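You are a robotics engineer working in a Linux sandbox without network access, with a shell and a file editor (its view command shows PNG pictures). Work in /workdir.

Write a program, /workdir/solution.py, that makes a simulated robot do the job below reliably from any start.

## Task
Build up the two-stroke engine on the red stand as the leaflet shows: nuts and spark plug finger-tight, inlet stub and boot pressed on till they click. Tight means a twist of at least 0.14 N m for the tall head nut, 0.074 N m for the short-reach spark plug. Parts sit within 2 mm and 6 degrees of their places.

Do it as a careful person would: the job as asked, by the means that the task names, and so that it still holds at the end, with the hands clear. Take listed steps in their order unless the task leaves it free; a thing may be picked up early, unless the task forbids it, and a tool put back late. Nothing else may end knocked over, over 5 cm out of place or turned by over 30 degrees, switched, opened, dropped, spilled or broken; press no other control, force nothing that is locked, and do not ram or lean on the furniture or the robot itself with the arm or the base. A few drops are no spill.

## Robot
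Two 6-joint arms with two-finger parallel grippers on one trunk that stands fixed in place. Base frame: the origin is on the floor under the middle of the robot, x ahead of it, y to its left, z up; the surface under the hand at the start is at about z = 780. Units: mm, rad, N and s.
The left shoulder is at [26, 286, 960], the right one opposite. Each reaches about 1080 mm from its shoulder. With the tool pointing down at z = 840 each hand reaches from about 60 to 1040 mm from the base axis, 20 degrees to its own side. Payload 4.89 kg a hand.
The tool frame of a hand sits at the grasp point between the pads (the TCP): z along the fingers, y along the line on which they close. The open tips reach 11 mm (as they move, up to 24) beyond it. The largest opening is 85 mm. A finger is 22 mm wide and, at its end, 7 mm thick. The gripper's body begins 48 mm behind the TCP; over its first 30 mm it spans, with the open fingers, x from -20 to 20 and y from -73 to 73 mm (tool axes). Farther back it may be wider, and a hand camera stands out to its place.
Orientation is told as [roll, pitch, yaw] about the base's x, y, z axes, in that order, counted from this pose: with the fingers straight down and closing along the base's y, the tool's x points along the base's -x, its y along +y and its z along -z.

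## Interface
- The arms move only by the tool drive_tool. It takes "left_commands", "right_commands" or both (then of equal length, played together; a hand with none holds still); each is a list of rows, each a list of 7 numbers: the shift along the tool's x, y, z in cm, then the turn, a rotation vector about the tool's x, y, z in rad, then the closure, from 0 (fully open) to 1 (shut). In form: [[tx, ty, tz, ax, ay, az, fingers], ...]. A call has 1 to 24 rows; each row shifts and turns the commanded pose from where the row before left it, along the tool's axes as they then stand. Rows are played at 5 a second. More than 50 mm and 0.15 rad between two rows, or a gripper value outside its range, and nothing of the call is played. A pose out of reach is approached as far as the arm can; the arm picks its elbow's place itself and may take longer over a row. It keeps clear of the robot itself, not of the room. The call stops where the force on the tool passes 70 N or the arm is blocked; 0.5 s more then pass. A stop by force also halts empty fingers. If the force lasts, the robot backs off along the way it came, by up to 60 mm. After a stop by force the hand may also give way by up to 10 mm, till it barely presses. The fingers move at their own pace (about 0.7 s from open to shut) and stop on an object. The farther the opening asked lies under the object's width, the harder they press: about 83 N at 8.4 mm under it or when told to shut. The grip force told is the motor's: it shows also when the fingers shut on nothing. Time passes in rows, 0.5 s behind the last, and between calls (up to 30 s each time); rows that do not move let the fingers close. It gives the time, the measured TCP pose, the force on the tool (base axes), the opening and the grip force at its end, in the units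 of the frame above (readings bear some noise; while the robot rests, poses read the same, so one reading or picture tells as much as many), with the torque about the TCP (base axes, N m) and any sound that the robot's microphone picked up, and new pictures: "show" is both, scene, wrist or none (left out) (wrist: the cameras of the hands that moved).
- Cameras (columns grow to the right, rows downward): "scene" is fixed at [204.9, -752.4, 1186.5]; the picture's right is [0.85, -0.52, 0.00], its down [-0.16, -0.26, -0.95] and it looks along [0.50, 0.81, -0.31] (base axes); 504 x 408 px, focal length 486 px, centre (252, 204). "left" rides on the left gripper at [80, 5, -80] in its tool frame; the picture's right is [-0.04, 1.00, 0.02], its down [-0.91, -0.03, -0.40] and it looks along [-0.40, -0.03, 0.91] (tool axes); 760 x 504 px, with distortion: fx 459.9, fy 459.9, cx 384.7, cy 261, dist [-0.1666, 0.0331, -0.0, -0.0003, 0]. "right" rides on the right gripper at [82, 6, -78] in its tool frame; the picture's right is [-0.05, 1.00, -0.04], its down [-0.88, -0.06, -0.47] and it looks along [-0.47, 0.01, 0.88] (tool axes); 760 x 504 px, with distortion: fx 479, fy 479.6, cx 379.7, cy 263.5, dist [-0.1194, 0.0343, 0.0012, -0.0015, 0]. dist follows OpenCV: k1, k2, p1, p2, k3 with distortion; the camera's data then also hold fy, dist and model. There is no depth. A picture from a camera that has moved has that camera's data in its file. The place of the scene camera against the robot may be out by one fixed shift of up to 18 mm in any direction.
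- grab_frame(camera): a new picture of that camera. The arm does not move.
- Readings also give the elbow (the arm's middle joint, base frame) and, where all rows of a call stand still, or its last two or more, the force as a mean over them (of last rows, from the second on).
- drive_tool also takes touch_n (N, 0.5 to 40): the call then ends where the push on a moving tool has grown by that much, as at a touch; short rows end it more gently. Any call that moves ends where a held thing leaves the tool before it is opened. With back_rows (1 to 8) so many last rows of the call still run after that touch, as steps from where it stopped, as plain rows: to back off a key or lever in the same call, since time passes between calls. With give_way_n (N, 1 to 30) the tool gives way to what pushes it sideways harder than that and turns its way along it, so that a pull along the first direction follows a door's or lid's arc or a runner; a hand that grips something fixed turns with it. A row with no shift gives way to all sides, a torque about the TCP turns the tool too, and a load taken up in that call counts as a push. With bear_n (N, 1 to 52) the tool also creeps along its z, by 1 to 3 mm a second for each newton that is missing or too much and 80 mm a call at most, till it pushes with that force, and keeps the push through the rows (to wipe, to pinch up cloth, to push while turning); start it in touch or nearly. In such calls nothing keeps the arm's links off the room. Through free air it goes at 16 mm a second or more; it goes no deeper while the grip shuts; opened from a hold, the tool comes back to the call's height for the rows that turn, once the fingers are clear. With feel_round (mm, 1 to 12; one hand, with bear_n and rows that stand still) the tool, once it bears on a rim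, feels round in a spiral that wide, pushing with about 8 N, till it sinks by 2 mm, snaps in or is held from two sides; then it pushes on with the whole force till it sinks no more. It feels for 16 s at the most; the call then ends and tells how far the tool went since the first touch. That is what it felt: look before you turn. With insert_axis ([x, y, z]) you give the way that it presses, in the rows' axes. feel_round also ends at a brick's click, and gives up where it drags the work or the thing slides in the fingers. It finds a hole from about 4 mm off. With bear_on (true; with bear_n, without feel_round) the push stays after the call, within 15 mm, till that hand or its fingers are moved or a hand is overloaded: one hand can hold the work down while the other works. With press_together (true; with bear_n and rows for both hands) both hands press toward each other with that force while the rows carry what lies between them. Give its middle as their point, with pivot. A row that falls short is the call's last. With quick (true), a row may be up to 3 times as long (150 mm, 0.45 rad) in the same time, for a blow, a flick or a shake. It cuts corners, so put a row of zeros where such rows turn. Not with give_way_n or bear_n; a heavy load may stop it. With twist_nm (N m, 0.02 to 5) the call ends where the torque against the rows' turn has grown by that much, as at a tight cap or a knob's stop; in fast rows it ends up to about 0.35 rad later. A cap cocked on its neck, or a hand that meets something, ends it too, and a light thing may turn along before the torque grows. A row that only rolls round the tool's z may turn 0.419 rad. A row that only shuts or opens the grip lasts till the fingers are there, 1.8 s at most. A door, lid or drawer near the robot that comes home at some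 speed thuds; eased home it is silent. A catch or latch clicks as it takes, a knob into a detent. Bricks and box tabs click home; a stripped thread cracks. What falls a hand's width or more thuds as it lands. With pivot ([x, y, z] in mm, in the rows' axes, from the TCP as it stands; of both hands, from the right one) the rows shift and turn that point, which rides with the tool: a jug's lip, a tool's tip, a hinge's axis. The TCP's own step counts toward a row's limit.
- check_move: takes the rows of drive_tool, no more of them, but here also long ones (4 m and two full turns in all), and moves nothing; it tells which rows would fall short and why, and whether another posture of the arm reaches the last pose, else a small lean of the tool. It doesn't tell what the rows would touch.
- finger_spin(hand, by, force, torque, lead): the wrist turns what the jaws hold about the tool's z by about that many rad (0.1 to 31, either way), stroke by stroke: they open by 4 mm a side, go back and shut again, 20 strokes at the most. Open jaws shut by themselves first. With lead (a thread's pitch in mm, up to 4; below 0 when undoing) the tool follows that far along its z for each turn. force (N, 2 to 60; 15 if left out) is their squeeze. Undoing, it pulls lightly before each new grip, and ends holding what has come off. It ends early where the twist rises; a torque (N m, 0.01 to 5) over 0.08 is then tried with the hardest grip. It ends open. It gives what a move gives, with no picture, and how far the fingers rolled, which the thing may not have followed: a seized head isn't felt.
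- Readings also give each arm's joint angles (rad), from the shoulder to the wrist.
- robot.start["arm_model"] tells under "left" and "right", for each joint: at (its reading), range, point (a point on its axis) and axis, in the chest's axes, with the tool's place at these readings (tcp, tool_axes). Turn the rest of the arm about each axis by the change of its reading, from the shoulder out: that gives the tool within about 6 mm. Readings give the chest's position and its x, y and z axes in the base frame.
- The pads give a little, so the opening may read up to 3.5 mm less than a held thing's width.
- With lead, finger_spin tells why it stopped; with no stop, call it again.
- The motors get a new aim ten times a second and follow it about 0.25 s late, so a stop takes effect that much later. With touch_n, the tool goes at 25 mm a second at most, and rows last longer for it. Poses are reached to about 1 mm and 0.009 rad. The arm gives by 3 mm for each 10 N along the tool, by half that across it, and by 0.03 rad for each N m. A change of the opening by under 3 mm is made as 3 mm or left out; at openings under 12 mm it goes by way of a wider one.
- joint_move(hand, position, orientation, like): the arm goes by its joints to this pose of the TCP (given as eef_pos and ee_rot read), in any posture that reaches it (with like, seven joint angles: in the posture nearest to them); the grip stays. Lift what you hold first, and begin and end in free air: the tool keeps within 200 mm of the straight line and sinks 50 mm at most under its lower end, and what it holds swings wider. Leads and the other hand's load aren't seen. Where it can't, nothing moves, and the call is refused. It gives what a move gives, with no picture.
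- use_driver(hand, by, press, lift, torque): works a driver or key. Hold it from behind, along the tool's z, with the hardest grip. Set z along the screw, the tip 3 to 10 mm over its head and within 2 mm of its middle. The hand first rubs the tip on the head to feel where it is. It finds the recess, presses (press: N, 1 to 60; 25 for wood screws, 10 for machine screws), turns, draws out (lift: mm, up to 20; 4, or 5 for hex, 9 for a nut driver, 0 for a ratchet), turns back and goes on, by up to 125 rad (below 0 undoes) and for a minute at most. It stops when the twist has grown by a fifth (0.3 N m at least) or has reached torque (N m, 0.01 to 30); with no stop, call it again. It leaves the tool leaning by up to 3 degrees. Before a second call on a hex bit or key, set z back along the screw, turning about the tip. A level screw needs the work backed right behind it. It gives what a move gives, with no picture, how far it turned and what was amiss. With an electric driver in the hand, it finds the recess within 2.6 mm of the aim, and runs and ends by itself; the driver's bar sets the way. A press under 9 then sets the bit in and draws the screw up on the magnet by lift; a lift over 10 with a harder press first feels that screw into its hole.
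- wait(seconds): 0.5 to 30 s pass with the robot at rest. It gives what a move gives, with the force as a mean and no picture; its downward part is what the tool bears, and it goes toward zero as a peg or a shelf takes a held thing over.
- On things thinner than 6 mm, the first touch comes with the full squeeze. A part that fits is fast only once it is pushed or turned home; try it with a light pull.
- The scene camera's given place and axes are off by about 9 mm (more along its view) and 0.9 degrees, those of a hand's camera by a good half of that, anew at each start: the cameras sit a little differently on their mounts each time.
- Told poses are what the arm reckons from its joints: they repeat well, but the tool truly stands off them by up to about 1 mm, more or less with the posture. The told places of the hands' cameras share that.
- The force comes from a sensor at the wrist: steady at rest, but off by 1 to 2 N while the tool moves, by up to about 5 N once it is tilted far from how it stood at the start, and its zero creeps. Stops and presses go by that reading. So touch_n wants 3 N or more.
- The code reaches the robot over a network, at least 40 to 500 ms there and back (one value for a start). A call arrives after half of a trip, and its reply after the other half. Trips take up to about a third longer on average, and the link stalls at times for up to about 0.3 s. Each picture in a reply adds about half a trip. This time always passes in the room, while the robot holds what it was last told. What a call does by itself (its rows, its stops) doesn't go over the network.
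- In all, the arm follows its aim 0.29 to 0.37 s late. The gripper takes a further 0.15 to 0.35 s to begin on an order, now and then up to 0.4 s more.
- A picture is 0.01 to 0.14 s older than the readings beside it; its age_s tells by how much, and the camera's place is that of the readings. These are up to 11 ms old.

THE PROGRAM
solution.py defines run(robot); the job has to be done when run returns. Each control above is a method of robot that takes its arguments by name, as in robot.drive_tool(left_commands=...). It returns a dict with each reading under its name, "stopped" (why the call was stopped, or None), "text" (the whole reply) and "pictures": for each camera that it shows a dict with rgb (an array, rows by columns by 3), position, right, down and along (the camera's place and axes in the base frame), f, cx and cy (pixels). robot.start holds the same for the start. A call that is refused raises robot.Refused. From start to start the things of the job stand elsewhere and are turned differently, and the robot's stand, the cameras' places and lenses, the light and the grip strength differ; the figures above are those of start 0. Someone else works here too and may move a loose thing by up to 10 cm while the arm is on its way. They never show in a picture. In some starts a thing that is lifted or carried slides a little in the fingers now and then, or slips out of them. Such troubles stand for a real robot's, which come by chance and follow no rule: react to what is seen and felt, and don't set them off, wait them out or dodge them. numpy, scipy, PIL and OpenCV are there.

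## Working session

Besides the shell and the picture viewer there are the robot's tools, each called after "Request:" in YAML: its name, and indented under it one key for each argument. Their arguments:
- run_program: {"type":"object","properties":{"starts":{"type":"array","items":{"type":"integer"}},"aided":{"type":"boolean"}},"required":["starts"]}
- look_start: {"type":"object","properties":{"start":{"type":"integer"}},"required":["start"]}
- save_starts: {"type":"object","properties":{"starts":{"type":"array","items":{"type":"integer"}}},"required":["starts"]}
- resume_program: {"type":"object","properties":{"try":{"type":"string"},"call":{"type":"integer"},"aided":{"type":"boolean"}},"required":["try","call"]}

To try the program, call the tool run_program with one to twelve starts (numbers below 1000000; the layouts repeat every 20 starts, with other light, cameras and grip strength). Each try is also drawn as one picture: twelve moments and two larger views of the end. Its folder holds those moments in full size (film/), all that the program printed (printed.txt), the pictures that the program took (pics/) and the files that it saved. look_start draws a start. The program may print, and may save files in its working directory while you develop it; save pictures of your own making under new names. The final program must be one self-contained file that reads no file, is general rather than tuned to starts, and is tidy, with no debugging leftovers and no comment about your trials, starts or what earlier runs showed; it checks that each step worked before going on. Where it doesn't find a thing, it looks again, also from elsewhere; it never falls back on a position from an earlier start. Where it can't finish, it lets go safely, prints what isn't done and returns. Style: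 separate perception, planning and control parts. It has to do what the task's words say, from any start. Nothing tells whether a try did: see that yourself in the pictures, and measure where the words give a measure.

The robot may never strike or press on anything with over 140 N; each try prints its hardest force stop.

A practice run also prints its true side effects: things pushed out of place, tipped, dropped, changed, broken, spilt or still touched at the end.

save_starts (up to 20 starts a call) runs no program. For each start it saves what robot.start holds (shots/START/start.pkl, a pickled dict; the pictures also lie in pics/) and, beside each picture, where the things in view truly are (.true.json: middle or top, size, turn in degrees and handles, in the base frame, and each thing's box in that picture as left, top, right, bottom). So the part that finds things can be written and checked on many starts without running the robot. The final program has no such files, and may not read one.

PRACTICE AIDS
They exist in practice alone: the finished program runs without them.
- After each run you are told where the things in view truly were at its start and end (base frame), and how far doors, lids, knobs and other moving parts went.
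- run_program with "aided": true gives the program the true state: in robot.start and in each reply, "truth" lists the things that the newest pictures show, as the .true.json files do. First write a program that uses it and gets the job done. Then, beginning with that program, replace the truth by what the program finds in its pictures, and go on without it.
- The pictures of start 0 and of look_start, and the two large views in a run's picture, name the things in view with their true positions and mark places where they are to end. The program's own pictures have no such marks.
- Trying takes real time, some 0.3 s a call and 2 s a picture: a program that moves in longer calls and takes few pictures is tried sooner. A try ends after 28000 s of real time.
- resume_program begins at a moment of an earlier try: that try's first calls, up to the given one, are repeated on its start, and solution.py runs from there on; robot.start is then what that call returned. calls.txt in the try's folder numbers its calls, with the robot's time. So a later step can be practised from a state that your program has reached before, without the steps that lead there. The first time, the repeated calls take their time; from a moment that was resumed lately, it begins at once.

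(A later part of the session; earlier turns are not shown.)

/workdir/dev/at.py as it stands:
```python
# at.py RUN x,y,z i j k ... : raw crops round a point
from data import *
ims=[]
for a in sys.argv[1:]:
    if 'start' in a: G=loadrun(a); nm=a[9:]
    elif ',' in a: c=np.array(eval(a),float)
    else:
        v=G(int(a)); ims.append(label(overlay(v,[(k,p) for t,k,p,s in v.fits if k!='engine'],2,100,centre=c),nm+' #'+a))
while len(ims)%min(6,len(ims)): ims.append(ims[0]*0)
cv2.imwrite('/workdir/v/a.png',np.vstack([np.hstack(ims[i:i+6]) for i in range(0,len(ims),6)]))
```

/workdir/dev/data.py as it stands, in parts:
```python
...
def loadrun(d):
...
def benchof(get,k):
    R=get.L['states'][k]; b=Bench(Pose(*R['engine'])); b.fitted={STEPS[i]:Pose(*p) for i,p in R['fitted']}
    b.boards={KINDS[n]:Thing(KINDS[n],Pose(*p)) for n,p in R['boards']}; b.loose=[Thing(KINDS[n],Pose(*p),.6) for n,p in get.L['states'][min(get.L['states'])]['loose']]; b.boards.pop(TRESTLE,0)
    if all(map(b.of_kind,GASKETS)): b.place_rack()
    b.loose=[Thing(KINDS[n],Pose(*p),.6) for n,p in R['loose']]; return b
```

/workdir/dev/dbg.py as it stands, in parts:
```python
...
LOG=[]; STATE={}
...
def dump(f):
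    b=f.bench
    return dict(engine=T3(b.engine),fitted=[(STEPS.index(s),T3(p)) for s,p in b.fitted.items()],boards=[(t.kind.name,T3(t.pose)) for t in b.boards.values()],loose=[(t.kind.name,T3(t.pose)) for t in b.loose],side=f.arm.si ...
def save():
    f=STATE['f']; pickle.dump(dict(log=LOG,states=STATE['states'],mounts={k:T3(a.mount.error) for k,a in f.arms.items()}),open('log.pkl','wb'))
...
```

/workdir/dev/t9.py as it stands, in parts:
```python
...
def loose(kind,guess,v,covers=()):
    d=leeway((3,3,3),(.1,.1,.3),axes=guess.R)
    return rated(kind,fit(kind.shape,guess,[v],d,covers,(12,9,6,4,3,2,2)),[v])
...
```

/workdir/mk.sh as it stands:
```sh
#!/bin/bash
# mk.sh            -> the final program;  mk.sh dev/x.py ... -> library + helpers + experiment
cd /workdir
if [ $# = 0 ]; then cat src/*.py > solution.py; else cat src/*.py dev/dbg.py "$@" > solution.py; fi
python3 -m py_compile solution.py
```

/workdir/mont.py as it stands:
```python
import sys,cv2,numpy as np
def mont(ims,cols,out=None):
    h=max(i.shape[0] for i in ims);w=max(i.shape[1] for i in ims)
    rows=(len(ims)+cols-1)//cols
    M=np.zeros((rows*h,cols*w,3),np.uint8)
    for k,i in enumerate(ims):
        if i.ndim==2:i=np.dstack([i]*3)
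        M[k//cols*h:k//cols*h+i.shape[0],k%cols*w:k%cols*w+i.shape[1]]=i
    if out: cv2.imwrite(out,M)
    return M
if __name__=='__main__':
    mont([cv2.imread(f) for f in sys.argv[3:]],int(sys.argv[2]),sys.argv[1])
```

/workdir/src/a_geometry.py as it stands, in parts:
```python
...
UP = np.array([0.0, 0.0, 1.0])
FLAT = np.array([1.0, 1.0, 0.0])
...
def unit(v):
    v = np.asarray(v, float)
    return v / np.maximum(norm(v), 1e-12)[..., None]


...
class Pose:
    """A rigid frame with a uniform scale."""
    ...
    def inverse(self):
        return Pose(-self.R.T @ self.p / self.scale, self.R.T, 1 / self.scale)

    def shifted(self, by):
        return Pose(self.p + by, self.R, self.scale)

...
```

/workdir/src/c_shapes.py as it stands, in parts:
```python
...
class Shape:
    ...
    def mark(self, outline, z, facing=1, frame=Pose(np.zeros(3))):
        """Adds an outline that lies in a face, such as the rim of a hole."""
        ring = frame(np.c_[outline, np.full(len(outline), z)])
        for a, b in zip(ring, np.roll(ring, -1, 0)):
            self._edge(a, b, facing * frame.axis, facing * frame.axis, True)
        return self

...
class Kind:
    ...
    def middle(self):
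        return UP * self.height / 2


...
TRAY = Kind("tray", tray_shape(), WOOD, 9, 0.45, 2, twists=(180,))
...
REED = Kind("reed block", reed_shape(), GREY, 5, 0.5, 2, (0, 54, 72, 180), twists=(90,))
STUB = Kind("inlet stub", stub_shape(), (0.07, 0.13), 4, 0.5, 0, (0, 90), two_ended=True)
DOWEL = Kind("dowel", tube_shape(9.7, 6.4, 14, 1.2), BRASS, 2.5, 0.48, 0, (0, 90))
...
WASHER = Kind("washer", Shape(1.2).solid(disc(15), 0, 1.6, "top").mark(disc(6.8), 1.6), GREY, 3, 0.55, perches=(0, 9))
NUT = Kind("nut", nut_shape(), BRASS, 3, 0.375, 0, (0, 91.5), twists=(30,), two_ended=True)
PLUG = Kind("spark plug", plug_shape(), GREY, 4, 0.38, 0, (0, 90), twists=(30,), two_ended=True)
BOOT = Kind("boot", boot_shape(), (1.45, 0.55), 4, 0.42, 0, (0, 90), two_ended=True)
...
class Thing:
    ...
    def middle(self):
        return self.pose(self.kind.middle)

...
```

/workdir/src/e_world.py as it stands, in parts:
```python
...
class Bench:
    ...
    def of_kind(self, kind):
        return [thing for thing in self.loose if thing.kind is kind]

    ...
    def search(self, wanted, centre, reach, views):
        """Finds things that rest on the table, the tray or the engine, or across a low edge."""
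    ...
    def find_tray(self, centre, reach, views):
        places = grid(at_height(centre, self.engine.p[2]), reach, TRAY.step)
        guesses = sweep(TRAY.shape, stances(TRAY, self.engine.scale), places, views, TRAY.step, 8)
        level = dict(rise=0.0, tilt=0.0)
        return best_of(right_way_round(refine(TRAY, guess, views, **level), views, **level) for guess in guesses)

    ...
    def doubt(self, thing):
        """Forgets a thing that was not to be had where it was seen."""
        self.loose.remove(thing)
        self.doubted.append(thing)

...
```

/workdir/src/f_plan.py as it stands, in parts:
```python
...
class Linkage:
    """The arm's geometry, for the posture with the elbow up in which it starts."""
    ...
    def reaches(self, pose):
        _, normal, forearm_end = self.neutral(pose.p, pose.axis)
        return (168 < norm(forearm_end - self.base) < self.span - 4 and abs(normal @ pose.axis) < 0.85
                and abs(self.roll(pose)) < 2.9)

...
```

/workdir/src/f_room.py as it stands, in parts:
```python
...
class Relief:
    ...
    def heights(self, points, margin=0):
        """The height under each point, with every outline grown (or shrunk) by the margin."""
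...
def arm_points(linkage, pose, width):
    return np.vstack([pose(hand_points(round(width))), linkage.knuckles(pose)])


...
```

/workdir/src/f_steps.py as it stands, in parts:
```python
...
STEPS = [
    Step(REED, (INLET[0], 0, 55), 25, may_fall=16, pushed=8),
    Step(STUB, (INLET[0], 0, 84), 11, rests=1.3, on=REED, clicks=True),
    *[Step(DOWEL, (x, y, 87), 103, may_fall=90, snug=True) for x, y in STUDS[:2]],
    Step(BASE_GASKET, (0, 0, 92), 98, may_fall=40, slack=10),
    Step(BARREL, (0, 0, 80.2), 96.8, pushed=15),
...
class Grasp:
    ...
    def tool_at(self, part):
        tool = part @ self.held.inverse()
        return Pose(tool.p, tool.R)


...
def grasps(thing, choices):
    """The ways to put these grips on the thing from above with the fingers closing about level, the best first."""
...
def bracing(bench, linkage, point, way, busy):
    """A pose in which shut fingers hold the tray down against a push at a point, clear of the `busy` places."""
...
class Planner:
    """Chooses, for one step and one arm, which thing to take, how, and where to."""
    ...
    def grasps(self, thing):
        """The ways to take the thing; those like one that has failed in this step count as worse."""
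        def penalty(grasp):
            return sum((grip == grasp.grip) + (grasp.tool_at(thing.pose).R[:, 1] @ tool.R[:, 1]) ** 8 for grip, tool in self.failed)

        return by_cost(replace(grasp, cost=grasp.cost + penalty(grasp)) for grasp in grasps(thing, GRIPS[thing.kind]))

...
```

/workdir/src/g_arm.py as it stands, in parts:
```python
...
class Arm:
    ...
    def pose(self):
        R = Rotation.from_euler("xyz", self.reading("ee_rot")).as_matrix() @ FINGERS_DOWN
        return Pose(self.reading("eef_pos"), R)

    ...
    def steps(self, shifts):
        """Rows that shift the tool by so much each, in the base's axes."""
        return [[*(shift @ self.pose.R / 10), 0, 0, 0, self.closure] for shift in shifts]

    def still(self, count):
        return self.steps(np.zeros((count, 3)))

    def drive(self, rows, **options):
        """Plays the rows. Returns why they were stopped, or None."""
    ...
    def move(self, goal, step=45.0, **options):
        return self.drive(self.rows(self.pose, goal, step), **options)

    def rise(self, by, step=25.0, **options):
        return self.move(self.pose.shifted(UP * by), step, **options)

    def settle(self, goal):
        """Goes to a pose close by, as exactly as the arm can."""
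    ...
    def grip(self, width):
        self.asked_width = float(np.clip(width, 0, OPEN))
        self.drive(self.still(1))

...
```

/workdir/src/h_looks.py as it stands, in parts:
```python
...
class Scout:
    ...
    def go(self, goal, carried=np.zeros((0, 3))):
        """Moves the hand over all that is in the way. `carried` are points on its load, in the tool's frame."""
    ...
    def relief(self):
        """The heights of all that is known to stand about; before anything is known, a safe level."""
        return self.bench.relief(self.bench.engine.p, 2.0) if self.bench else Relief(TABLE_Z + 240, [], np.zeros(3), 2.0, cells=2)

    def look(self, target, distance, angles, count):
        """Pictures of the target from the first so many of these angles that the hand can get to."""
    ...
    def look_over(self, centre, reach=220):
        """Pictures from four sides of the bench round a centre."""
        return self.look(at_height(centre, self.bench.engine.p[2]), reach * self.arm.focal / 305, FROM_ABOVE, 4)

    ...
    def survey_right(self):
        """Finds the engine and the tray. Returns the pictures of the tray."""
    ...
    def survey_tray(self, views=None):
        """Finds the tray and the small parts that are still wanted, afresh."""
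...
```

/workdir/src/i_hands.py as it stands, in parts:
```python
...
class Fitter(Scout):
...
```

```bash
cd /workdir/dev; cat > t48.py <<'E'
from data import *
G=loadrun('037_start230'); b=benchof(G,14); st=STEPS[14]
lk=Linkage(G.L['states'][0]['model']['right'],np.array([0,0,960.]))
b.loose=[t for t in b.loose if t.kind is not NUT]
t=Thing(NUT,[Pose(*p) for a,k,p,s in G.L['log'][449]['fits']][0]); b.loose.append(t)
P=Planner(b,st,lk); rel=b.relief(t.middle,.5,t); print(t.middle, b.boards[TRAY].pose.inverse()(t.middle))
seen=set()
for g in P.grasps(t):
    if g.grip in seen: continue
    seen.add(g.grip)
    tool=g.tool_at(t.pose); pts=arm_points(lk,tool,min(g.width+4,85)); r=rel.heights(pts,-1.5)-pts[:,2]; i=r.argmax()
    print(g.grip.angle,g.grip.height,g.grip.aside,g.grip.endwise,lk.reaches(tool),'rise %.1f'%r.max(),tool.inverse()(pts[i]).round(),t.pose.inverse()(pts[i]).round(),'shut %.1f'%rel.rise(arm_points(lk,tool,g.width),-1.5))
E
python3 t48.py | awk 'NR==1||NR%2==0' | head -24; python3 at.py 037_start230 537,-180,794 438 449 450 451 452 463
```

```text
[ 536.09 -178.75  793.71] [-31.32 -23.6   15.65]
1.25 10 0 False True rise -2.7 [-9.  9. 24.] [ 4.  9. 18.] shut -2.5
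1.25 13 0 False True rise -2.6 [-9.  9. 24.] [ 4.  9. 21.] shut -2.4
-1.25 13 0 False True rise -2.6 [ 9.  9. 24.] [ 4. -9. 21.] shut -2.4
1.07 13 0 False True rise -1.2 [-9.  9. 24.] [ 5.  9. 20.] shut -1.0
-1.07 13 0 False True rise -1.2 [ 9.  9. 24.] [ 5. -9. 20.] shut -1.0
1.5707963267948966 10 8 False True rise -3.0 [-6. 21. 20.] [-2. 20. 23.] shut -5.1
-1.5707963267948966 10 -8 False True rise -3.0 [  6. -21.  20.] [-2. 20. 23.] shut -5.1
1.5707963267948966 10 0 True True rise -5.7 [-9. 20. 24.] [ 1. -9. 29.] shut -5.5
2.3 7 0 False True rise -0.6 [ 9. 10. 24.] [7. 9. 1.] shut -0.4
-1.5707963267948966 10 8 False True rise -5.7 [ 9.  9. 24.] [ 1. -9. 11.] shut -5.5
1.5707963267948966 10 7 True True rise -5.7 [-9. 20. 24.] [  0. -15.  29.] shut -5.5
1.5707963267948966 10 13 False True rise -3.0 [-1. 21. 20.] [-2. 20. 23.] shut -4.9
-1.5707963267948966 10 0 True True rise -9.2 [ -9. -20.  24.] [-2.  9. 29.] shut -9.0
1.5707963267948966 10 7 True True rise -9.2 [-9. 20. 24.] [ -3. -15.  29.] shut -9.0
-1.5707963267948966 10 -7 True True rise -9.2 [ -9. -20.  24.] [-3.  2. 29.] shut -9.0
0.7 10 0 False True rise 0.9 [-11.  10.  22.] [ 7.  9. 18.] shut 1.0
2.45 10 0 False True rise 15.7 [108.  13. -66.] [  25.   12. -120.] shut 15.7
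1.25 15.5 0 False True rise -0.4 [-8. 21. 20.] [ 0. 20. 24.] shut -2.3
1.07 15.5 0 False True rise 1.2 [-8. 21. 20.] [ 2. 20. 23.] shut -1.0
```

View /workdir/v/a.png

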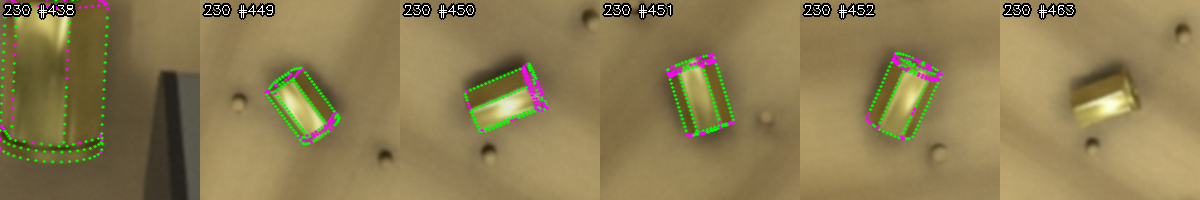

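```bash
cd /workdir
cat src/a_geometry.py | sed -n 1,114p; cat src/g_arm.py; sed -n 1,69p src/f_plan.py
```

```text
"""Builds up the top end of a two-stroke engine with two arms.

The file has five parts: geometry, perception, planning, control and the job itself.
Lengths are in mm and angles in rad, in the robot's base frame unless told otherwise.
"""
import re
from collections import Counter
from contextlib import contextmanager, suppress
from copy import copy
from dataclasses import dataclass, field, replace
from functools import cached_property, lru_cache
from itertools import compress, product

import cv2
import numpy as np
from scipy import ndimage
from scipy.linalg import block_diag
from scipy.optimize import least_squares
from scipy.sparse import coo_matrix
from scipy.sparse.csgraph import connected_components
from scipy.spatial import KDTree
from scipy.spatial.transform import Rotation

# =====================================================================================
# Geometry
# =====================================================================================

UP = np.array([0.0, 0.0, 1.0])
FLAT = np.array([1.0, 1.0, 0.0])
FINGERS_DOWN = np.diag([-1.0, 1.0, -1.0])


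def norm(v):
    return np.linalg.norm(v, axis=-1)


def unit(v):
    v = np.asarray(v, float)
    return v / np.maximum(norm(v), 1e-12)[..., None]


def turn(vector):
    return Rotation.from_rotvec(vector).as_matrix()


def turn_z(angle):
    c, s = np.cos(angle), np.sin(angle)
    return np.array([[c, -s, 0.0], [s, c, 0.0], [0.0, 0.0, 1.0]])


def turn_y(angle):
    c, s = np.cos(angle), np.sin(angle)
    return np.array([[c, 0.0, s], [0.0, 1.0, 0.0], [-s, 0.0, c]])


def turn_vector(matrix):
    return Rotation.from_matrix(matrix).as_rotvec()


def turn_between(a, b):
    """The shortest rotation that takes direction a to direction b."""
    axis = np.cross(a, b)
    return turn(unit(axis) * np.arctan2(norm(axis), np.dot(a, b)))


def wrap(angle, period=2 * np.pi):
    return (angle + period / 2) % period - period / 2


def heading(v):
    return np.arctan2(v[1], v[0])


def at_height(p, z):
    return np.array([p[0], p[1], z], float)


def tool_axes(yaw, lean=0.0):
    """Tool orientation whose fingers lean by `lean` from straight down toward the heading `yaw`."""
    return turn_z(yaw) @ turn_y(-lean) @ FINGERS_DOWN


@dataclass
class Pose:
    """A rigid frame with a uniform scale."""
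    p: np.ndarray
    R: np.ndarray = field(default_factory=lambda: np.eye(3))
    scale: float = 1.0

    def __call__(self, points):
        return np.asarray(points, float) @ self.R.T * self.scale + self.p

    def __matmul__(self, other):
        return Pose(self(other.p), self.R @ other.R, self.scale * other.scale)

    def inverse(self):
        return Pose(-self.R.T @ self.p / self.scale, self.R.T, 1 / self.scale)

    def shifted(self, by):
        return Pose(self.p + by, self.R, self.scale)

    @property
    def yaw(self):
        return heading(self.R[:, 0])

    @property
    def axis(self):
        return self.R[:, 2]

    @property
    def tilt(self):
        return np.arccos(np.clip(self.R[2, 2], -1, 1))


# =====================================================================================
# Control: one arm
# =====================================================================================

class Setback(Exception):
    """Something did not go as planned; it may be tried again."""


class Arm:
    def __init__(self, robot, side):
        self.robot, self.side = robot, side
        self.mount = Mount()
        self.linkage = Linkage(robot.start["arm_model"][side], robot.start["chest position"])
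        self.reply = robot.start
        self.asked_width = min(self.width, OPEN)
        self.clicked = False        # whether a click has been heard
        self.emptied = False        # whether a held thing has left the fingers
        view = View(robot.start["pictures"][side], self.mount)
        self.camera, self.focal = self.pose.inverse() @ view.pose, view.focal[0]

    def reading(self, name):
        return np.array(self.reply[f"{self.side}_{name}"], float)

    @property
    def pose(self):
        R = Rotation.from_euler("xyz", self.reading("ee_rot")).as_matrix() @ FINGERS_DOWN
        return Pose(self.reading("eef_pos"), R)

    @property
    def width(self):
        return float(self.reading("width"))

    @property
    def squeeze(self):
        return float(self.reading("finger_force"))

    @property
    def closure(self):
        return 1 - self.asked_width / OPEN

    def rows(self, start, goal, step=45.0, angle=0.14):
        """Rows that carry the tool along a straight line."""
        spin, shift = turn_vector(start.R.T @ goal.R), goal.p - start.p
        count = int(np.ceil(max(norm(shift) / step, norm(spin) / angle, 1)))
        return [[*((start.R @ turn(spin * k / count)).T @ shift / count / 10), *(spin / count), self.closure]
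                for k in range(count)]

    def steps(self, shifts):
        """Rows that shift the tool by so much each, in the base's axes."""
        return [[*(shift @ self.pose.R / 10), 0, 0, 0, self.closure] for shift in shifts]

    def still(self, count):
        return self.steps(np.zeros((count, 3)))

    def drive(self, rows, **options):
        """Plays the rows. Returns why they were stopped, or None."""
        for first in range(0, len(rows), 24):
            commands = np.array(rows[first:first + 24], float).tolist()
            self.reply = self.robot.drive_tool(**{f"{self.side}_commands": commands}, **options)
            self.clicked |= bool(re.search(r"heard:.*(snap|click)", self.reply["text"]))
            stopped = self.reply["stopped"]
            if stopped and "left the tool" in stopped:
                self.reply = self.robot.wait(seconds=1.5)   # rubber that gives in the grip only seems to have left
                self.emptied |= self.squeeze < 6
            if stopped:
                return stopped

    def move(self, goal, step=45.0, **options):
        return self.drive(self.rows(self.pose, goal, step), **options)

    def rise(self, by, step=25.0, **options):
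        return self.move(self.pose.shifted(UP * by), step, **options)

    def settle(self, goal):
        """Goes to a pose close by, as exactly as the arm can."""
        for _ in range(4):
            self.move(goal, 15.0)
            miss = goal.p - self.pose.p
            if norm(miss[:2]) < 0.35 and abs(miss[2]) < 1:
                return
        if norm(miss) > 2.5:
            raise Setback("the hand does not get to its place")

    def swing(self, goals, step=45.0):
        """Moves through free air, turning the hand the way that its last joint allows. Returns why it was stopped."""
        rows, at = [], self.pose
        for goal in goals:
            if norm(goal.p - at.p) + 100 * norm(turn_vector(goal.R.T @ at.R)) > 1 or goal is goals[-1]:
                for pose in self.linkage.between(at, goal, step):
                    rows += self.rows(at, pose, 49.0, 0.148)
                    at = pose
                rows += self.still(1)
        return self.drive(rows)

    def jiggle(self, radius):
        """Circles twice on the level."""
        ring = [turn_z(angle)[:, 0] * radius for angle in np.arange(16) * np.pi / 4]
        self.drive(self.steps(np.diff(ring, axis=0, prepend=0, append=0)))

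    def press(self, force, **options):
        """Bears straight down with this force."""
        self.drive(self.still(5), bear_n=force, insert_axis=(-UP @ self.pose.R).tolist(), **options)

    def ease(self):
        """Takes most of a downward push off the tool, without lifting it."""
        push = self.reading("force")[2]
        if push > 9:
            self.rise(0.2 * push)

    def roll(self, angle, lead=0.0, step=0.41, **options):
        """Turns about the tool's own axis, advancing by `lead` for each turn."""
        count = int(np.ceil(abs(angle) / step + 1e-6))
        row = [0, 0, lead * angle / (2 * np.pi) / count / 10, 0, 0, angle / count, self.closure]
        return self.drive([row] * count, **options)

    def grip(self, width):
        self.asked_width = float(np.clip(width, 0, OPEN))
        self.drive(self.still(1))

    def grip_lightly(self, width):
        """Closes on a thing a little further each time, till the pads bear on it with a few newtons."""
        asked, least, most = width + 0.6, 1.8, 3.4
        for _ in range(40):
            self.grip(asked)
            if least < self.squeeze < most:
                return
            if self.squeeze > least:    # the fingers move in steps, which may be too coarse for so narrow a range
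                asked, least, most = asked + 0.25, max(0.75, 0.8 * least), 1.12 * most
            else:
                asked -= 0.2
            if asked < width - 3:
                break
            self.grip(asked + 5)
        raise Setback("the fingers get no light hold")

    def tighten(self, pitch, torque):
        """Turns what is between the fingers till it resists with this torque. Returns whether it did."""
        self.reply = self.robot.finger_spin(hand=self.side, by=4.0, force=25, torque=torque, lead=pitch)
        self.asked_width = min(self.width, OPEN)
        return "torque asked" in (self.reply["stopped"] or "")

    def picture(self):
        view = View(self.robot.grab_frame(camera=self.side)["pictures"][self.side], self.mount)
        mask_hand(view, self.pose, self.width)
        return view


# =====================================================================================
# Planning: what an arm can reach
# =====================================================================================

BOWL = np.array([(x, y, -np.sqrt(50 - x * x - y * y)) for x, y in product(range(-7, 8), repeat=2)
                 if x * x + y * y <= 50]) / np.sqrt(50)      # points on the lower half of the unit sphere


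class Linkage:
    """The arm's geometry, for the posture with the elbow up in which it starts."""

    def __init__(self, model, chest):
        points, axes = np.array(model["point"], float), np.array(model["axis"], float)
        self.base = points[0] + chest
        self.offset = (points[6] - points[0]) @ axes[1]
        self.hand = abs((np.array(model["tcp"]) - points[5]) @ axes[6])
        self.wrist = abs((points[6] - points[5]) @ axes[5])
        self.span = norm(points[3] - points[0]) + norm(points[4] - points[3])
        self.parked = Pose(self.base * [1, 1.15, 1] + [270, 0, 290], tool_axes(0))   # out of the other arm's way

    def neutral(self, p, axis):
        """The tool's axes with the last joint at zero, the normal of the arm's plane and the forearm's end."""
        centre = p - self.hand * axis
        out = (centre - self.base) * FLAT
        normal = turn_z(heading(out) - np.arcsin(np.clip(self.offset / norm(out), -1, 1)))[:, 1]
        x = unit(np.cross(normal, axis))
        return np.array([x, np.cross(axis, x), axis]).T, normal, centre + self.wrist * x - self.offset * normal

    def roll(self, pose):
        return heading(self.neutral(pose.p, pose.axis)[0].T @ pose.R[:, 0])

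    def reaches(self, pose):
        _, normal, forearm_end = self.neutral(pose.p, pose.axis)
        return (168 < norm(forearm_end - self.base) < self.span - 4 and abs(normal @ pose.axis) < 0.85
                and abs(self.roll(pose)) < 2.9)

    def drawn_in(self, pose):
        """The pose, brought nearer on the level if the arm would have to stretch fully for it."""
        out = self.neutral(pose.p, pose.axis)[2] - self.base
        return pose.shifted(-unit(out * FLAT) * max(0.0, norm(out[:2]) - np.sqrt((self.span - 2) ** 2 - out[2] ** 2)))

    def knuckles(self, pose):
        """Points on the housings of the three wrist joints, and on the forearm."""
        _, normal, forearm_end = self.neutral(pose.p, pose.axis)
        out = forearm_end - self.base
        elbow = self.base + (out + unit(np.cross(out, normal)) * np.sqrt(max(0.0, self.span ** 2 - out @ out))) / 2
        joints = np.array([pose.p - self.hand * pose.axis, forearm_end + self.offset * normal, forearm_end])
        links = np.vstack([(joints[1:] + joints[:-1]) / 2, np.linspace(forearm_end, elbow, 8)[1:]])
        return np.vstack([joints[:, None] + 65 * BOWL, links[:, None] + 56 * BOWL]).reshape(-1, 3)

    def strain(self, pose):
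        """A small cost for poses near the joints' limits."""
        _, normal, forearm_end = self.neutral(pose.p, pose.axis)
        stretch = max(0.0, norm(forearm_end - self.base) - self.span + 60) / 30
        return 0.03 * self.roll(pose) ** 2 + 2 * (normal @ pose.axis) ** 4 + stretch ** 2

    def between(self, start, goal, step):
        """Poses along a straight line on which the last joint turns within its range."""
        swing = turn_vector(turn_between(start.axis, goal.axis))
        first, last = self.roll(start), self.roll(goal)
        count = int(np.ceil(max(norm(goal.p - start.p) / step, np.hypot(norm(swing), last - first) / 0.12, 1)))
        poses = []
        for share in np.arange(1, count + 1) / count:
            p = start.p + share * (goal.p - start.p)
            axes = self.neutral(p, turn(share * swing) @ start.axis)[0]
            poses.append(self.drawn_in(Pose(p, axes @ turn_z(first + share * (last - first)))))
        return poses
```

```bash
cd /workdir; cat > dev/x7.py <<'E'

ALL_ROUND=[(0,-0.45),(1.4,0.0),(-1.4,0.0),(0,0.15),(0,-0.95),(2.6,0.0),(-2.6,0.0),(1.4,-0.45),(-1.4,-0.45),(0.7,0.5),(-0.7,0.5)]
def _run(robot):
    f=Fitter(robot); STATE['step']=0
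    V=f.survey_right(); f.survey_tray(V); b=f.bench; arm=f.arm
    STATE['states'][0]=dump(f)
    def close(t,tag):
        views=f.look(t.middle,150+2*t.kind.radius,ALL_ROUND,3)
        views+=f.look(t.middle,260,ALL_ROUND,3-len(views)) if len(views)<3 else []
        mark(views,tag,t.kind.name,t.pose,t.score); print(tag,t.kind.name,t.middle.round(),'%.2f'%t.sureness,len(LOG)-len(views),len(views))
    false=b.search({NUT:2,DOWEL:2,WASHER:1,PLUG:1},b.boards[TRAY].pose.p,220,V)
    del V
    V=f.look_over(b.engine.p)
    false+=b.search({NUT:1,DOWEL:2,WASHER:1,PLUG:1,REED:1},b.engine.p,220,V)
    del V
    for t in false[::-1]: close(t,'false')
    for k,n in ((NUT,3),(DOWEL,2),(WASHER,1),(PLUG,1),(REED,1),(BOOT,1),(STUB,1)):
        for t in b.of_kind(k)[-n:]: close(t,'true')
    save()
    tray=b.boards[TRAY].pose; way=unit((tray.p-b.engine.p)*FLAT)
    for force,sign in ((8,1),(16,-1)):
        tray=b.boards[TRAY].pose; w=way*sign
        tool=bracing(b,arm.linkage,tray.p-130*w,w,np.zeros((1,3)))
        arm.asked_width=0.0
        f.go(tool.shifted(UP*25)); arm.settle(tool.shifted(UP*15)); arm.move(tool.shifted(-UP*8),4.0,touch_n=5)
        arm.drive(arm.still(4)+arm.steps([w*2.0]*12),bear_n=force,insert_axis=(-UP@arm.pose.R).tolist())
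        arm.rise(25,5.0)
        new=b.find_tray(tray.p,72,f.look_over(tray.p)); slid=new.pose@tray.inverse(); b.boards[TRAY]=new
        for t in b.loose: t.pose=slid@t.pose
        print('SLID',force,tray.inverse()(tool.p).round(),'%.1f %.1f yaw %.1f'%((new.pose.p-tray.p)@w,np.cross(new.pose.p-tray.p,w)[2],np.degrees(slid.yaw)))
E
./mk.sh dev/x7.py
```

```text
(no output)
```

Request:
run_program:
  starts: [220,230,221,222,226,227,229,232]

```text
start 220: the program ran to its end; ended at 625 s after 216 calls; force stops 1, the hardest at 83 N; side effects: none; picture: runs/038_start220/film.png
truly, at the start (base frame, mm): reed valve block middle [718.0, -296.0, 807.0], turned 49.0 degrees; green base gasket middle [505.0, 196.0, 805.0], turned -84.0 degrees; finned cylinder barrel middle [694.0, 203.0, 827.0], turned 115.0 degrees; copper head gasket middle [492.0, 323.0, 805.0], turned -73.0 degrees; cylinder head middle [610.0, 332.0, 812.0], turned -160.0 degrees; hollow dowel middle [523.0, -208.0, 795.0], turned -127.0 degrees; head washer middle [541.0, -138.0, 798.0], turned 108.0 degrees; hollow dowel middle [731.0, -113.0, 795.0], turned -176.0 degrees; head washer middle [544.0, -180.0, 798.0], turned 67.0 degrees; head washer middle [547.0, -222.0, 798.0], turned 98.0 degrees; head washer middle [550.0, -262.0, 798.0], turned 91.0 degrees; rubber inlet stub middle [614.0, -338.0, 795.0], turned 27.0 degrees; tall head nut middle [665.0, -314.0, 795.0], turned -87.0 degrees; tall head nut middle [610.0, -118.0, 795.0], turned -90.0 degrees; tall head nut middle [757.0, -247.0, 795.0], turned 128.0 degrees; tall head nut middle [666.0, -170.0, 795.0], turned 164.0 degrees
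truly, at the end (base frame, mm): reed valve block middle [719.0, -296.0, 807.0], turned 49.0 degrees; green base gasket middle [494.0, 196.0, 805.0], turned -84.0 degrees; finned cylinder barrel middle [682.0, 192.0, 827.0], turned 103.0 degrees; copper head gasket middle [479.0, 323.0, 805.0], turned -71.0 degrees; cylinder head middle [556.0, 334.0, 806.0], turned -167.0 degrees; hollow dowel middle [525.0, -207.0, 795.0], turned -128.0 degrees; head washer middle [543.0, -138.0, 798.0], turned 108.0 degrees; hollow dowel middle [733.0, -113.0, 795.0], turned -176.0 degrees; head washer middle [545.0, -179.0, 798.0], turned 67.0 degrees; head washer middle [549.0, -221.0, 798.0], turned 98.0 degrees; head washer middle [551.0, -262.0, 798.0], turned 91.0 degrees; rubber inlet stub middle [615.0, -358.0, 795.0], turned 27.0 degrees; tall head nut middle [654.0, -352.0, 786.0], turned -126.0 degrees; tall head nut middle [608.0, -118.0, 795.0], turned -170.0 degrees; tall head nut middle [755.0, -248.0, 795.0], turned -152.0 degrees; tall head nut middle [666.0, -173.0, 795.0], turned -114.0 degrees
                                                                                                                                                                                                                                                                                                                                                                                                                                                                                                                                                                                                                                                                                                                                                                                                                                                                                                                                                                                                                                                                                                                                                                                                                                                                                                                                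                                                                                                                                                                                                                                                                                                                                                                                                                                                                                                                                                                                                                                                                                                                                                                                                                                                                                                                                                                                                                                                                                                                                                                                                                                              
END real 977 step 0

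start 230: the program ran to its end; ended at 606 s after 230 calls; force stops 0; side effects: none; picture: runs/038_start230/film.png
truly, at the start (base frame, mm): reed valve block middle [641.0, -92.0, 800.0], turned -104.0 degrees; green base gasket middle [565.0, 307.0, 801.0], turned -101.0 degrees; finned cylinder barrel middle [740.0, 236.0, 828.0], turned 22.0 degrees; copper head gasket middle [591.0, 422.0, 801.0], turned -105.0 degrees; cylinder head middle [714.0, 397.0, 809.0], turned -101.0 degrees; hollow dowel middle [606.0, -180.0, 794.0], turned -77.0 degrees; head washer middle [465.0, -112.0, 797.0], turned -100.0 degrees; hollow dowel middle [466.0, -302.0, 794.0], turned -93.0 degrees; head washer middle [459.0, -158.0, 797.0], turned -95.0 degrees; head washer middle [452.0, -204.0, 797.0], turned 72.0 degrees; head washer middle [445.0, -250.0, 797.0], turned 91.0 degrees; rubber inlet stub middle [534.0, -237.0, 804.0], turned 154.0 degrees; tall head nut middle [518.0, -91.0, 794.0], turned 116.0 degrees; tall head nut middle [616.0, -214.0, 794.0], turned 0.0 degrees; tall head nut middle [544.0, -177.0, 794.0], turned 50.0 degrees; tall head nut middle [586.0, -216.0, 794.0], turned 12.0 degrees
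truly, at the end (base frame, mm): reed valve block middle [641.0, -92.0, 800.0], turned -99.0 degrees; green base gasket middle [610.0, 291.0, 801.0], turned -98.0 degrees; finned cylinder barrel middle [814.0, 230.0, 824.0], turned 22.0 degrees; copper head gasket middle [631.0, 407.0, 801.0], turned -102.0 degrees; cylinder head middle [755.0, 388.0, 809.0], turned -98.0 degrees; hollow dowel middle [609.0, -179.0, 794.0], turned -77.0 degrees; head washer middle [467.0, -111.0, 797.0], turned -100.0 degrees; hollow dowel middle [469.0, -301.0, 794.0], turned -93.0 degrees; head washer middle [462.0, -157.0, 797.0], turned -95.0 degrees; head washer middle [455.0, -203.0, 797.0], turned 72.0 degrees; head washer middle [448.0, -249.0, 797.0], turned 91.0 degrees; rubber inlet stub middle [537.0, -236.0, 804.0], turned 154.0 degrees; tall head nut middle [521.0, -90.0, 794.0], turned 116.0 degrees; tall head nut middle [619.0, -213.0, 794.0], turned 0.0 degrees; tall head nut middle [547.0, -176.0, 794.0], turned 50.0 degrees; tall head nut middle [589.0, -215.0, 794.0], turned 12.0 degrees
                                                                                                                                                                                                                                                                                                                                                                                                                                                                                                                                                                                                                                                                                                                                                                                                                                                                                                                                                                                                                                                                                                                                                                                                                                                                                                                                         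                                                                                                                                                                                                                                                                                                                                                                                                                                                                                                                                                                                                                                                                                                                                                                                                                                                                                                                                                                                                                                                                                                                                                                                                                                    
END real 1007 step 0

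start 221: the program ran to its end; ended at 531 s after 204 calls; force stops 0; side effects: none; picture: runs/038_start221/film.png
truly, at the start (base frame, mm): reed valve block middle [552.0, -225.0, 811.0], turned -59.0 degrees; green base gasket middle [341.0, 286.0, 807.0], turned -82.0 degrees; finned cylinder barrel middle [517.0, 318.0, 830.0], turned -86.0 degrees; copper head gasket middle [325.0, 398.0, 806.0], turned -84.0 degrees; cylinder head middle [452.0, 417.0, 813.0], turned -82.0 degrees; hollow dowel middle [403.0, -214.0, 799.0], turned -170.0 degrees; hollow dowel middle [399.0, -118.0, 799.0], turned -106.0 degrees; head washer middle [366.0, -164.0, 802.0], turned -75.0 degrees; rubber inlet stub middle [353.0, -56.0, 807.0], turned 102.0 degrees; tall head nut middle [505.0, -254.0, 790.0], turned 133.0 degrees; tall head nut middle [436.0, -203.0, 799.0], turned 41.0 degrees; tall head nut middle [336.0, -272.0, 790.0], turned -50.0 degrees; tall head nut middle [500.0, -108.0, 799.0], turned -163.0 degrees; short-reach spark plug middle [440.0, -56.0, 802.0], turned 145.0 degrees; spark plug boot middle [432.0, -134.0, 802.0], turned -171.0 degrees; stand-mounted crankcase middle [484.0, 117.0, 873.0], turned -84.0 degrees
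truly, at the end (base frame, mm): reed valve block middle [555.0, -224.0, 811.0], turned -59.0 degrees; green base gasket middle [341.0, 286.0, 807.0], turned -82.0 degrees; finned cylinder barrel middle [517.0, 318.0, 830.0], turned -86.0 degrees; copper head gasket middle [325.0, 398.0, 806.0], turned -84.0 degrees; cylinder head middle [452.0, 417.0, 813.0], turned -82.0 degrees; hollow dowel middle [407.0, -214.0, 799.0], turned -170.0 degrees; head washer middle [376.0, -40.0, 802.0], turned -101.0 degrees; hollow dowel middle [402.0, -118.0, 799.0], turned -106.0 degrees; head washer middle [373.0, -82.0, 802.0], turned -79.0 degrees; head washer middle [371.0, -123.0, 802.0], turned -89.0 degrees; head washer middle [369.0, -165.0, 802.0], turned -74.0 degrees; rubber inlet stub middle [356.0, -57.0, 807.0], turned 103.0 degrees; tall head nut middle [501.0, -269.0, 790.0], turned -130.0 degrees; tall head nut middle [437.0, -201.0, 799.0], turned 125.0 degrees; tall head nut middle [336.0, -272.0, 790.0], turned -50.0 degrees; tall head nut middle [504.0, -112.0, 799.0], turned -78.0 degrees
                                                                                                                                                                                                                                                                                                                                                                                                                                                                                                                                                                                                                                                                                                                                                                                                                                                                                                                                                                                                                                                                                                                                                                                                                                                                                                                                 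                                                                                                                                                                                                                                                                                                                                                                                                                                                                                                                                                                                                                                                                                                                                                                                                                                                                                                                                                                                                                                                                                                                                                                                                                                             
END real 920 step 0

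start 222: the program ran to its end; ended at 546 s after 216 calls; force stops 0; side effects: none; picture: runs/038_start222/film.png
truly, at the start (base frame, mm): reed valve block middle [485.0, -211.0, 817.0], turned -2.0 degrees; green base gasket middle [404.0, 149.0, 809.0], turned -88.0 degrees; finned cylinder barrel middle [543.0, 155.0, 837.0], turned -88.0 degrees; copper head gasket middle [399.0, 279.0, 809.0], turned -58.0 degrees; cylinder head middle [553.0, 284.0, 817.0], turned -125.0 degrees; hollow dowel middle [504.0, -393.0, 803.0], turned 127.0 degrees; head washer middle [395.0, -225.0, 806.0], turned 78.0 degrees; hollow dowel middle [584.0, -401.0, 803.0], turned -56.0 degrees; head washer middle [399.0, -272.0, 806.0], turned -63.0 degrees; head washer middle [403.0, -318.0, 806.0], turned -92.0 degrees; rubber inlet stub middle [457.0, -403.0, 813.0], turned -166.0 degrees; tall head nut middle [538.0, -300.0, 803.0], turned 19.0 degrees; tall head nut middle [385.0, -318.0, 803.0], turned 57.0 degrees; tall head nut middle [549.0, -370.0, 803.0], turned -113.0 degrees; tall head nut middle [535.0, -207.0, 803.0], turned -90.0 degrees; short-reach spark plug middle [600.0, -329.0, 807.0], turned -102.0 degrees
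truly, at the end (base frame, mm): reed valve block middle [486.0, -211.0, 817.0], turned -2.0 degrees; green base gasket middle [404.0, 149.0, 809.0], turned -88.0 degrees; finned cylinder barrel middle [543.0, 155.0, 837.0], turned -88.0 degrees; copper head gasket middle [399.0, 279.0, 809.0], turned -58.0 degrees; cylinder head middle [553.0, 284.0, 817.0], turned -125.0 degrees; hollow dowel middle [503.0, -394.0, 803.0], turned 126.0 degrees; head washer middle [396.0, -223.0, 806.0], turned 78.0 degrees; hollow dowel middle [582.0, -402.0, 803.0], turned -57.0 degrees; head washer middle [399.0, -270.0, 806.0], turned -64.0 degrees; head washer middle [403.0, -316.0, 806.0], turned -93.0 degrees; head washer middle [406.0, -363.0, 806.0], turned -87.0 degrees; rubber inlet stub middle [456.0, -403.0, 813.0], turned -167.0 degrees; tall head nut middle [536.0, -296.0, 803.0], turned 116.0 degrees; tall head nut middle [382.0, -314.0, 803.0], turned 145.0 degrees; tall head nut middle [545.0, -369.0, 803.0], turned 159.0 degrees; tall head nut middle [531.0, -208.0, 803.0], turned -177.0 degrees
                                                                                                                                                                                                                                                                                                                                                                                                                                                                                                                                                                                                                                                                                                                                                                                                                                                                                                                                                                                                                                                                                                                                                                                                                                                                                                                                 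                                                                                                                                                                                                                                                                                                                                                                                                                                                                                                                                                                                                                                                                                                                                                                                                                                                                                                                                                                                                                                                                                                                                                                                                                                             
END real 966 step 0

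start 226: the program ran to its end; ended at 563 s after 227 calls; force stops 0; side effects: none; picture: runs/038_start226/film.png
truly, at the start (base frame, mm): reed valve block middle [563.0, -161.0, 804.0], turned 179.0 degrees; green base gasket middle [413.0, 226.0, 801.0], turned -100.0 degrees; finned cylinder barrel middle [562.0, 153.0, 823.0], turned -168.0 degrees; copper head gasket middle [433.0, 342.0, 801.0], turned 64.0 degrees; cylinder head middle [552.0, 333.0, 808.0], turned 141.0 degrees; hollow dowel middle [478.0, -267.0, 791.0], turned 82.0 degrees; head washer middle [377.0, -158.0, 794.0], turned -109.0 degrees; hollow dowel middle [358.0, -318.0, 791.0], turned -57.0 degrees; head washer middle [371.0, -199.0, 794.0], turned 73.0 degrees; head washer middle [365.0, -240.0, 794.0], turned 72.0 degrees; head washer middle [359.0, -281.0, 794.0], turned -88.0 degrees; rubber inlet stub middle [527.0, -234.0, 800.0], turned 32.0 degrees; tall head nut middle [419.0, -245.0, 791.0], turned 110.0 degrees; tall head nut middle [441.0, -302.0, 791.0], turned -38.0 degrees; tall head nut middle [530.0, -361.0, 791.0], turned -7.0 degrees; tall head nut middle [484.0, -208.0, 791.0], turned -73.0 degrees
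truly, at the end (base frame, mm): reed valve block middle [562.0, -160.0, 804.0], turned 179.0 degrees; green base gasket middle [414.0, 225.0, 801.0], turned -100.0 degrees; finned cylinder barrel middle [582.0, 119.0, 813.0], turned -175.0 degrees; copper head gasket middle [434.0, 342.0, 801.0], turned 64.0 degrees; cylinder head middle [553.0, 332.0, 808.0], turned 141.0 degrees; hollow dowel middle [478.0, -267.0, 791.0], turned 82.0 degrees; head washer middle [376.0, -158.0, 794.0], turned -109.0 degrees; hollow dowel middle [359.0, -318.0, 791.0], turned -57.0 degrees; head washer middle [371.0, -199.0, 794.0], turned 73.0 degrees; head washer middle [365.0, -240.0, 794.0], turned 72.0 degrees; head washer middle [359.0, -281.0, 794.0], turned -88.0 degrees; rubber inlet stub middle [527.0, -234.0, 800.0], turned 32.0 degrees; tall head nut middle [418.0, -245.0, 791.0], turned -161.0 degrees; tall head nut middle [439.0, -304.0, 791.0], turned -121.0 degrees; tall head nut middle [530.0, -365.0, 791.0], turned -91.0 degrees; tall head nut middle [480.0, -209.0, 791.0], turned -157.0 degrees
                                                                                                                                                                                                                                                                                                                                                                                                                                                                                                                                                                                                                                                                                                                                                                                                                                                                                                                                                                                                                                                                                                                                                                                                                                                                                                                                 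                                                                                                                                                                                                                                                                                                                                                                                                                                                                                                                                                                                                                                                                                                                                                                                                                                                                                                                                                                                                                                                                                                                                                                                                                                             
END real 989 step 0

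start 227: the program ran to its end; ended at 523 s after 213 calls; force stops 0; side effects: none; picture: runs/038_start227/film.png
truly, at the start (base frame, mm): reed valve block middle [600.0, -295.0, 804.0], turned -78.0 degrees; green base gasket middle [580.0, 264.0, 806.0], turned -93.0 degrees; finned cylinder barrel middle [766.0, 281.0, 831.0], turned 125.0 degrees; copper head gasket middle [585.0, 384.0, 806.0], turned -81.0 degrees; cylinder head middle [713.0, 393.0, 814.0], turned 59.0 degrees; hollow dowel middle [634.0, -216.0, 800.0], turned -31.0 degrees; head washer middle [546.0, -74.0, 803.0], turned -101.0 degrees; hollow dowel middle [568.0, -120.0, 800.0], turned 0.0 degrees; head washer middle [541.0, -117.0, 803.0], turned -79.0 degrees; head washer middle [535.0, -159.0, 803.0], turned -112.0 degrees; head washer middle [529.0, -201.0, 803.0], turned -93.0 degrees; rubber inlet stub middle [668.0, -204.0, 809.0], turned -165.0 degrees; tall head nut middle [671.0, -152.0, 800.0], turned -64.0 degrees; tall head nut middle [585.0, -89.0, 800.0], turned -36.0 degrees; tall head nut middle [509.0, -197.0, 800.0], turned -33.0 degrees; tall head nut middle [730.0, -270.0, 800.0], turned 88.0 degrees
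truly, at the end (base frame, mm): reed valve block middle [596.0, -323.0, 797.0], turned -98.0 degrees; green base gasket middle [580.0, 264.0, 806.0], turned -93.0 degrees; finned cylinder barrel middle [766.0, 281.0, 831.0], turned 125.0 degrees; copper head gasket middle [585.0, 384.0, 806.0], turned -81.0 degrees; cylinder head middle [713.0, 393.0, 814.0], turned 59.0 degrees; hollow dowel middle [635.0, -216.0, 800.0], turned -31.0 degrees; head washer middle [548.0, -74.0, 803.0], turned -101.0 degrees; hollow dowel middle [569.0, -120.0, 800.0], turned 0.0 degrees; head washer middle [543.0, -117.0, 803.0], turned -79.0 degrees; head washer middle [536.0, -159.0, 803.0], turned -112.0 degrees; head washer middle [530.0, -201.0, 803.0], turned -93.0 degrees; rubber inlet stub middle [669.0, -204.0, 809.0], turned -165.0 degrees; tall head nut middle [670.0, -155.0, 799.0], turned -146.0 degrees; tall head nut middle [585.0, -92.0, 799.0], turned -119.0 degrees; tall head nut middle [507.0, -201.0, 799.0], turned -118.0 degrees; tall head nut middle [726.0, -270.0, 800.0], turned 175.0 degrees
                                                                                                                                                                                                                                                                                                                                                                                                                                                                                                                                                                                                                                                                                                                                                                                                                                                                                                                                                                                                                                                                                                                                                                                                                                                                                                                                 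                                                                                                                                                                                                                                                                                                                                                                                                                                                                                                                                                                                                                                                                                                                                                                                                                                                                                                                                                                                                                                                                                                                                                                                                                                             
END real 917 step 0

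start 229: the program ran to its end; ended at 512 s after 205 calls; force stops 1, the hardest at 70 N; side effects: none; picture: runs/038_start229/film.png
truly, at the start (base frame, mm): reed valve block middle [343.0, -225.0, 807.0], turned 154.0 degrees; green base gasket middle [350.0, 295.0, 803.0], turned -87.0 degrees; finned cylinder barrel middle [550.0, 289.0, 826.0], turned 22.0 degrees; copper head gasket middle [342.0, 425.0, 803.0], turned 113.0 degrees; cylinder head middle [485.0, 434.0, 810.0], turned -87.0 degrees; hollow dowel middle [538.0, -67.0, 794.0], turned -12.0 degrees; head washer middle [355.0, -51.0, 797.0], turned 97.0 degrees; hollow dowel middle [442.0, -107.0, 794.0], turned 149.0 degrees; head washer middle [355.0, -93.0, 797.0], turned 82.0 degrees; head washer middle [355.0, -137.0, 797.0], turned -95.0 degrees; head washer middle [355.0, -180.0, 797.0], turned -89.0 degrees; rubber inlet stub middle [491.0, -140.0, 803.0], turned 94.0 degrees; tall head nut middle [414.0, -164.0, 794.0], turned 139.0 degrees; tall head nut middle [562.0, -170.0, 794.0], turned -47.0 degrees; tall head nut middle [497.0, -201.0, 794.0], turned -86.0 degrees; tall head nut middle [507.0, -258.0, 785.0], turned 100.0 degrees
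truly, at the end (base frame, mm): reed valve block middle [344.0, -224.0, 807.0], turned 154.0 degrees; green base gasket middle [354.0, 307.0, 803.0], turned -81.0 degrees; finned cylinder barrel middle [602.0, 371.0, 823.0], turned -12.0 degrees; copper head gasket middle [343.0, 437.0, 803.0], turned 114.0 degrees; cylinder head middle [486.0, 447.0, 810.0], turned -85.0 degrees; hollow dowel middle [540.0, -67.0, 794.0], turned -13.0 degrees; head washer middle [356.0, -50.0, 797.0], turned 97.0 degrees; hollow dowel middle [444.0, -107.0, 794.0], turned 149.0 degrees; head washer middle [356.0, -93.0, 797.0], turned 81.0 degrees; head washer middle [357.0, -136.0, 797.0], turned -95.0 degrees; head washer middle [356.0, -179.0, 797.0], turned -89.0 degrees; rubber inlet stub middle [492.0, -140.0, 803.0], turned 94.0 degrees; tall head nut middle [413.0, -166.0, 794.0], turned -137.0 degrees; tall head nut middle [561.0, -172.0, 794.0], turned -132.0 degrees; tall head nut middle [493.0, -201.0, 794.0], turned -175.0 degrees; tall head nut middle [503.0, -276.0, 785.0], turned -180.0 degrees
                                                                                                                                                                                                                                                                                                                                                                                                                                                                                                                                                                                                                                                                                                                                                                                                                                                                                                                                                                                                                                                                                                                                                                                                                                                                                                                                    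                                                                                                                                                                                                                                                                                                                                                                                                                                                                                                                                                                                                                                                                                                                                                                                                                                                                                                                                                                                                                                                                                                                                                                                                                                          
END real 924 step 0

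start 232: the program ran to its end; ended at 541 s after 213 calls; force stops 0; side effects: none; picture: runs/038_start232/film.png
truly, at the start (base frame, mm): reed valve block middle [687.0, -346.0, 809.0], turned 112.0 degrees; green base gasket middle [616.0, 198.0, 806.0], turned -90.0 degrees; finned cylinder barrel middle [800.0, 169.0, 828.0], turned -134.0 degrees; copper head gasket middle [614.0, 318.0, 805.0], turned 101.0 degrees; cylinder head middle [754.0, 303.0, 812.0], turned 105.0 degrees; hollow dowel middle [563.0, -209.0, 797.0], turned 110.0 degrees; head washer middle [590.0, -202.0, 800.0], turned -86.0 degrees; hollow dowel middle [639.0, -272.0, 797.0], turned -112.0 degrees; head washer middle [593.0, -243.0, 800.0], turned 107.0 degrees; head washer middle [596.0, -285.0, 800.0], turned 106.0 degrees; head washer middle [599.0, -326.0, 800.0], turned -88.0 degrees; rubber inlet stub middle [775.0, -371.0, 805.0], turned -118.0 degrees; tall head nut middle [804.0, -284.0, 796.0], turned 171.0 degrees; tall head nut middle [737.0, -262.0, 796.0], turned 24.0 degrees; tall head nut middle [666.0, -153.0, 788.0], turned -56.0 degrees; tall head nut middle [779.0, -286.0, 796.0], turned -51.0 degrees
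truly, at the end (base frame, mm): reed valve block middle [688.0, -345.0, 809.0], turned 112.0 degrees; green base gasket middle [616.0, 198.0, 806.0], turned -90.0 degrees; finned cylinder barrel middle [800.0, 169.0, 828.0], turned -134.0 degrees; copper head gasket middle [614.0, 318.0, 805.0], turned 101.0 degrees; cylinder head middle [754.0, 303.0, 812.0], turned 105.0 degrees; hollow dowel middle [564.0, -208.0, 797.0], turned 110.0 degrees; head washer middle [591.0, -201.0, 800.0], turned -86.0 degrees; hollow dowel middle [641.0, -271.0, 797.0], turned -112.0 degrees; head washer middle [595.0, -242.0, 800.0], turned 107.0 degrees; head washer middle [598.0, -284.0, 800.0], turned 106.0 degrees; head washer middle [601.0, -325.0, 800.0], turned -88.0 degrees; rubber inlet stub middle [776.0, -371.0, 805.0], turned -118.0 degrees; tall head nut middle [805.0, -283.0, 796.0], turned 171.0 degrees; tall head nut middle [739.0, -262.0, 796.0], turned 24.0 degrees; tall head nut middle [666.0, -153.0, 788.0], turned -56.0 degrees; tall head nut middle [780.0, -286.0, 796.0], turned -51.0 degrees
                                                                                                                                                                                                                                                                                                                                                                                                                                                                                                                                                                                                                                                                                                                                                                                                                                                                                                                                                                                                                                                                                                                                                                                                                                                                                                                                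                                                                                                                                                                                                                                                                                                                                                                                                                                                                                                                                                                                                                                                                                                                                                                                                                                                                                                                                                                                                                                                                                                                                                                                                                                              
END real 918 step 0
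```

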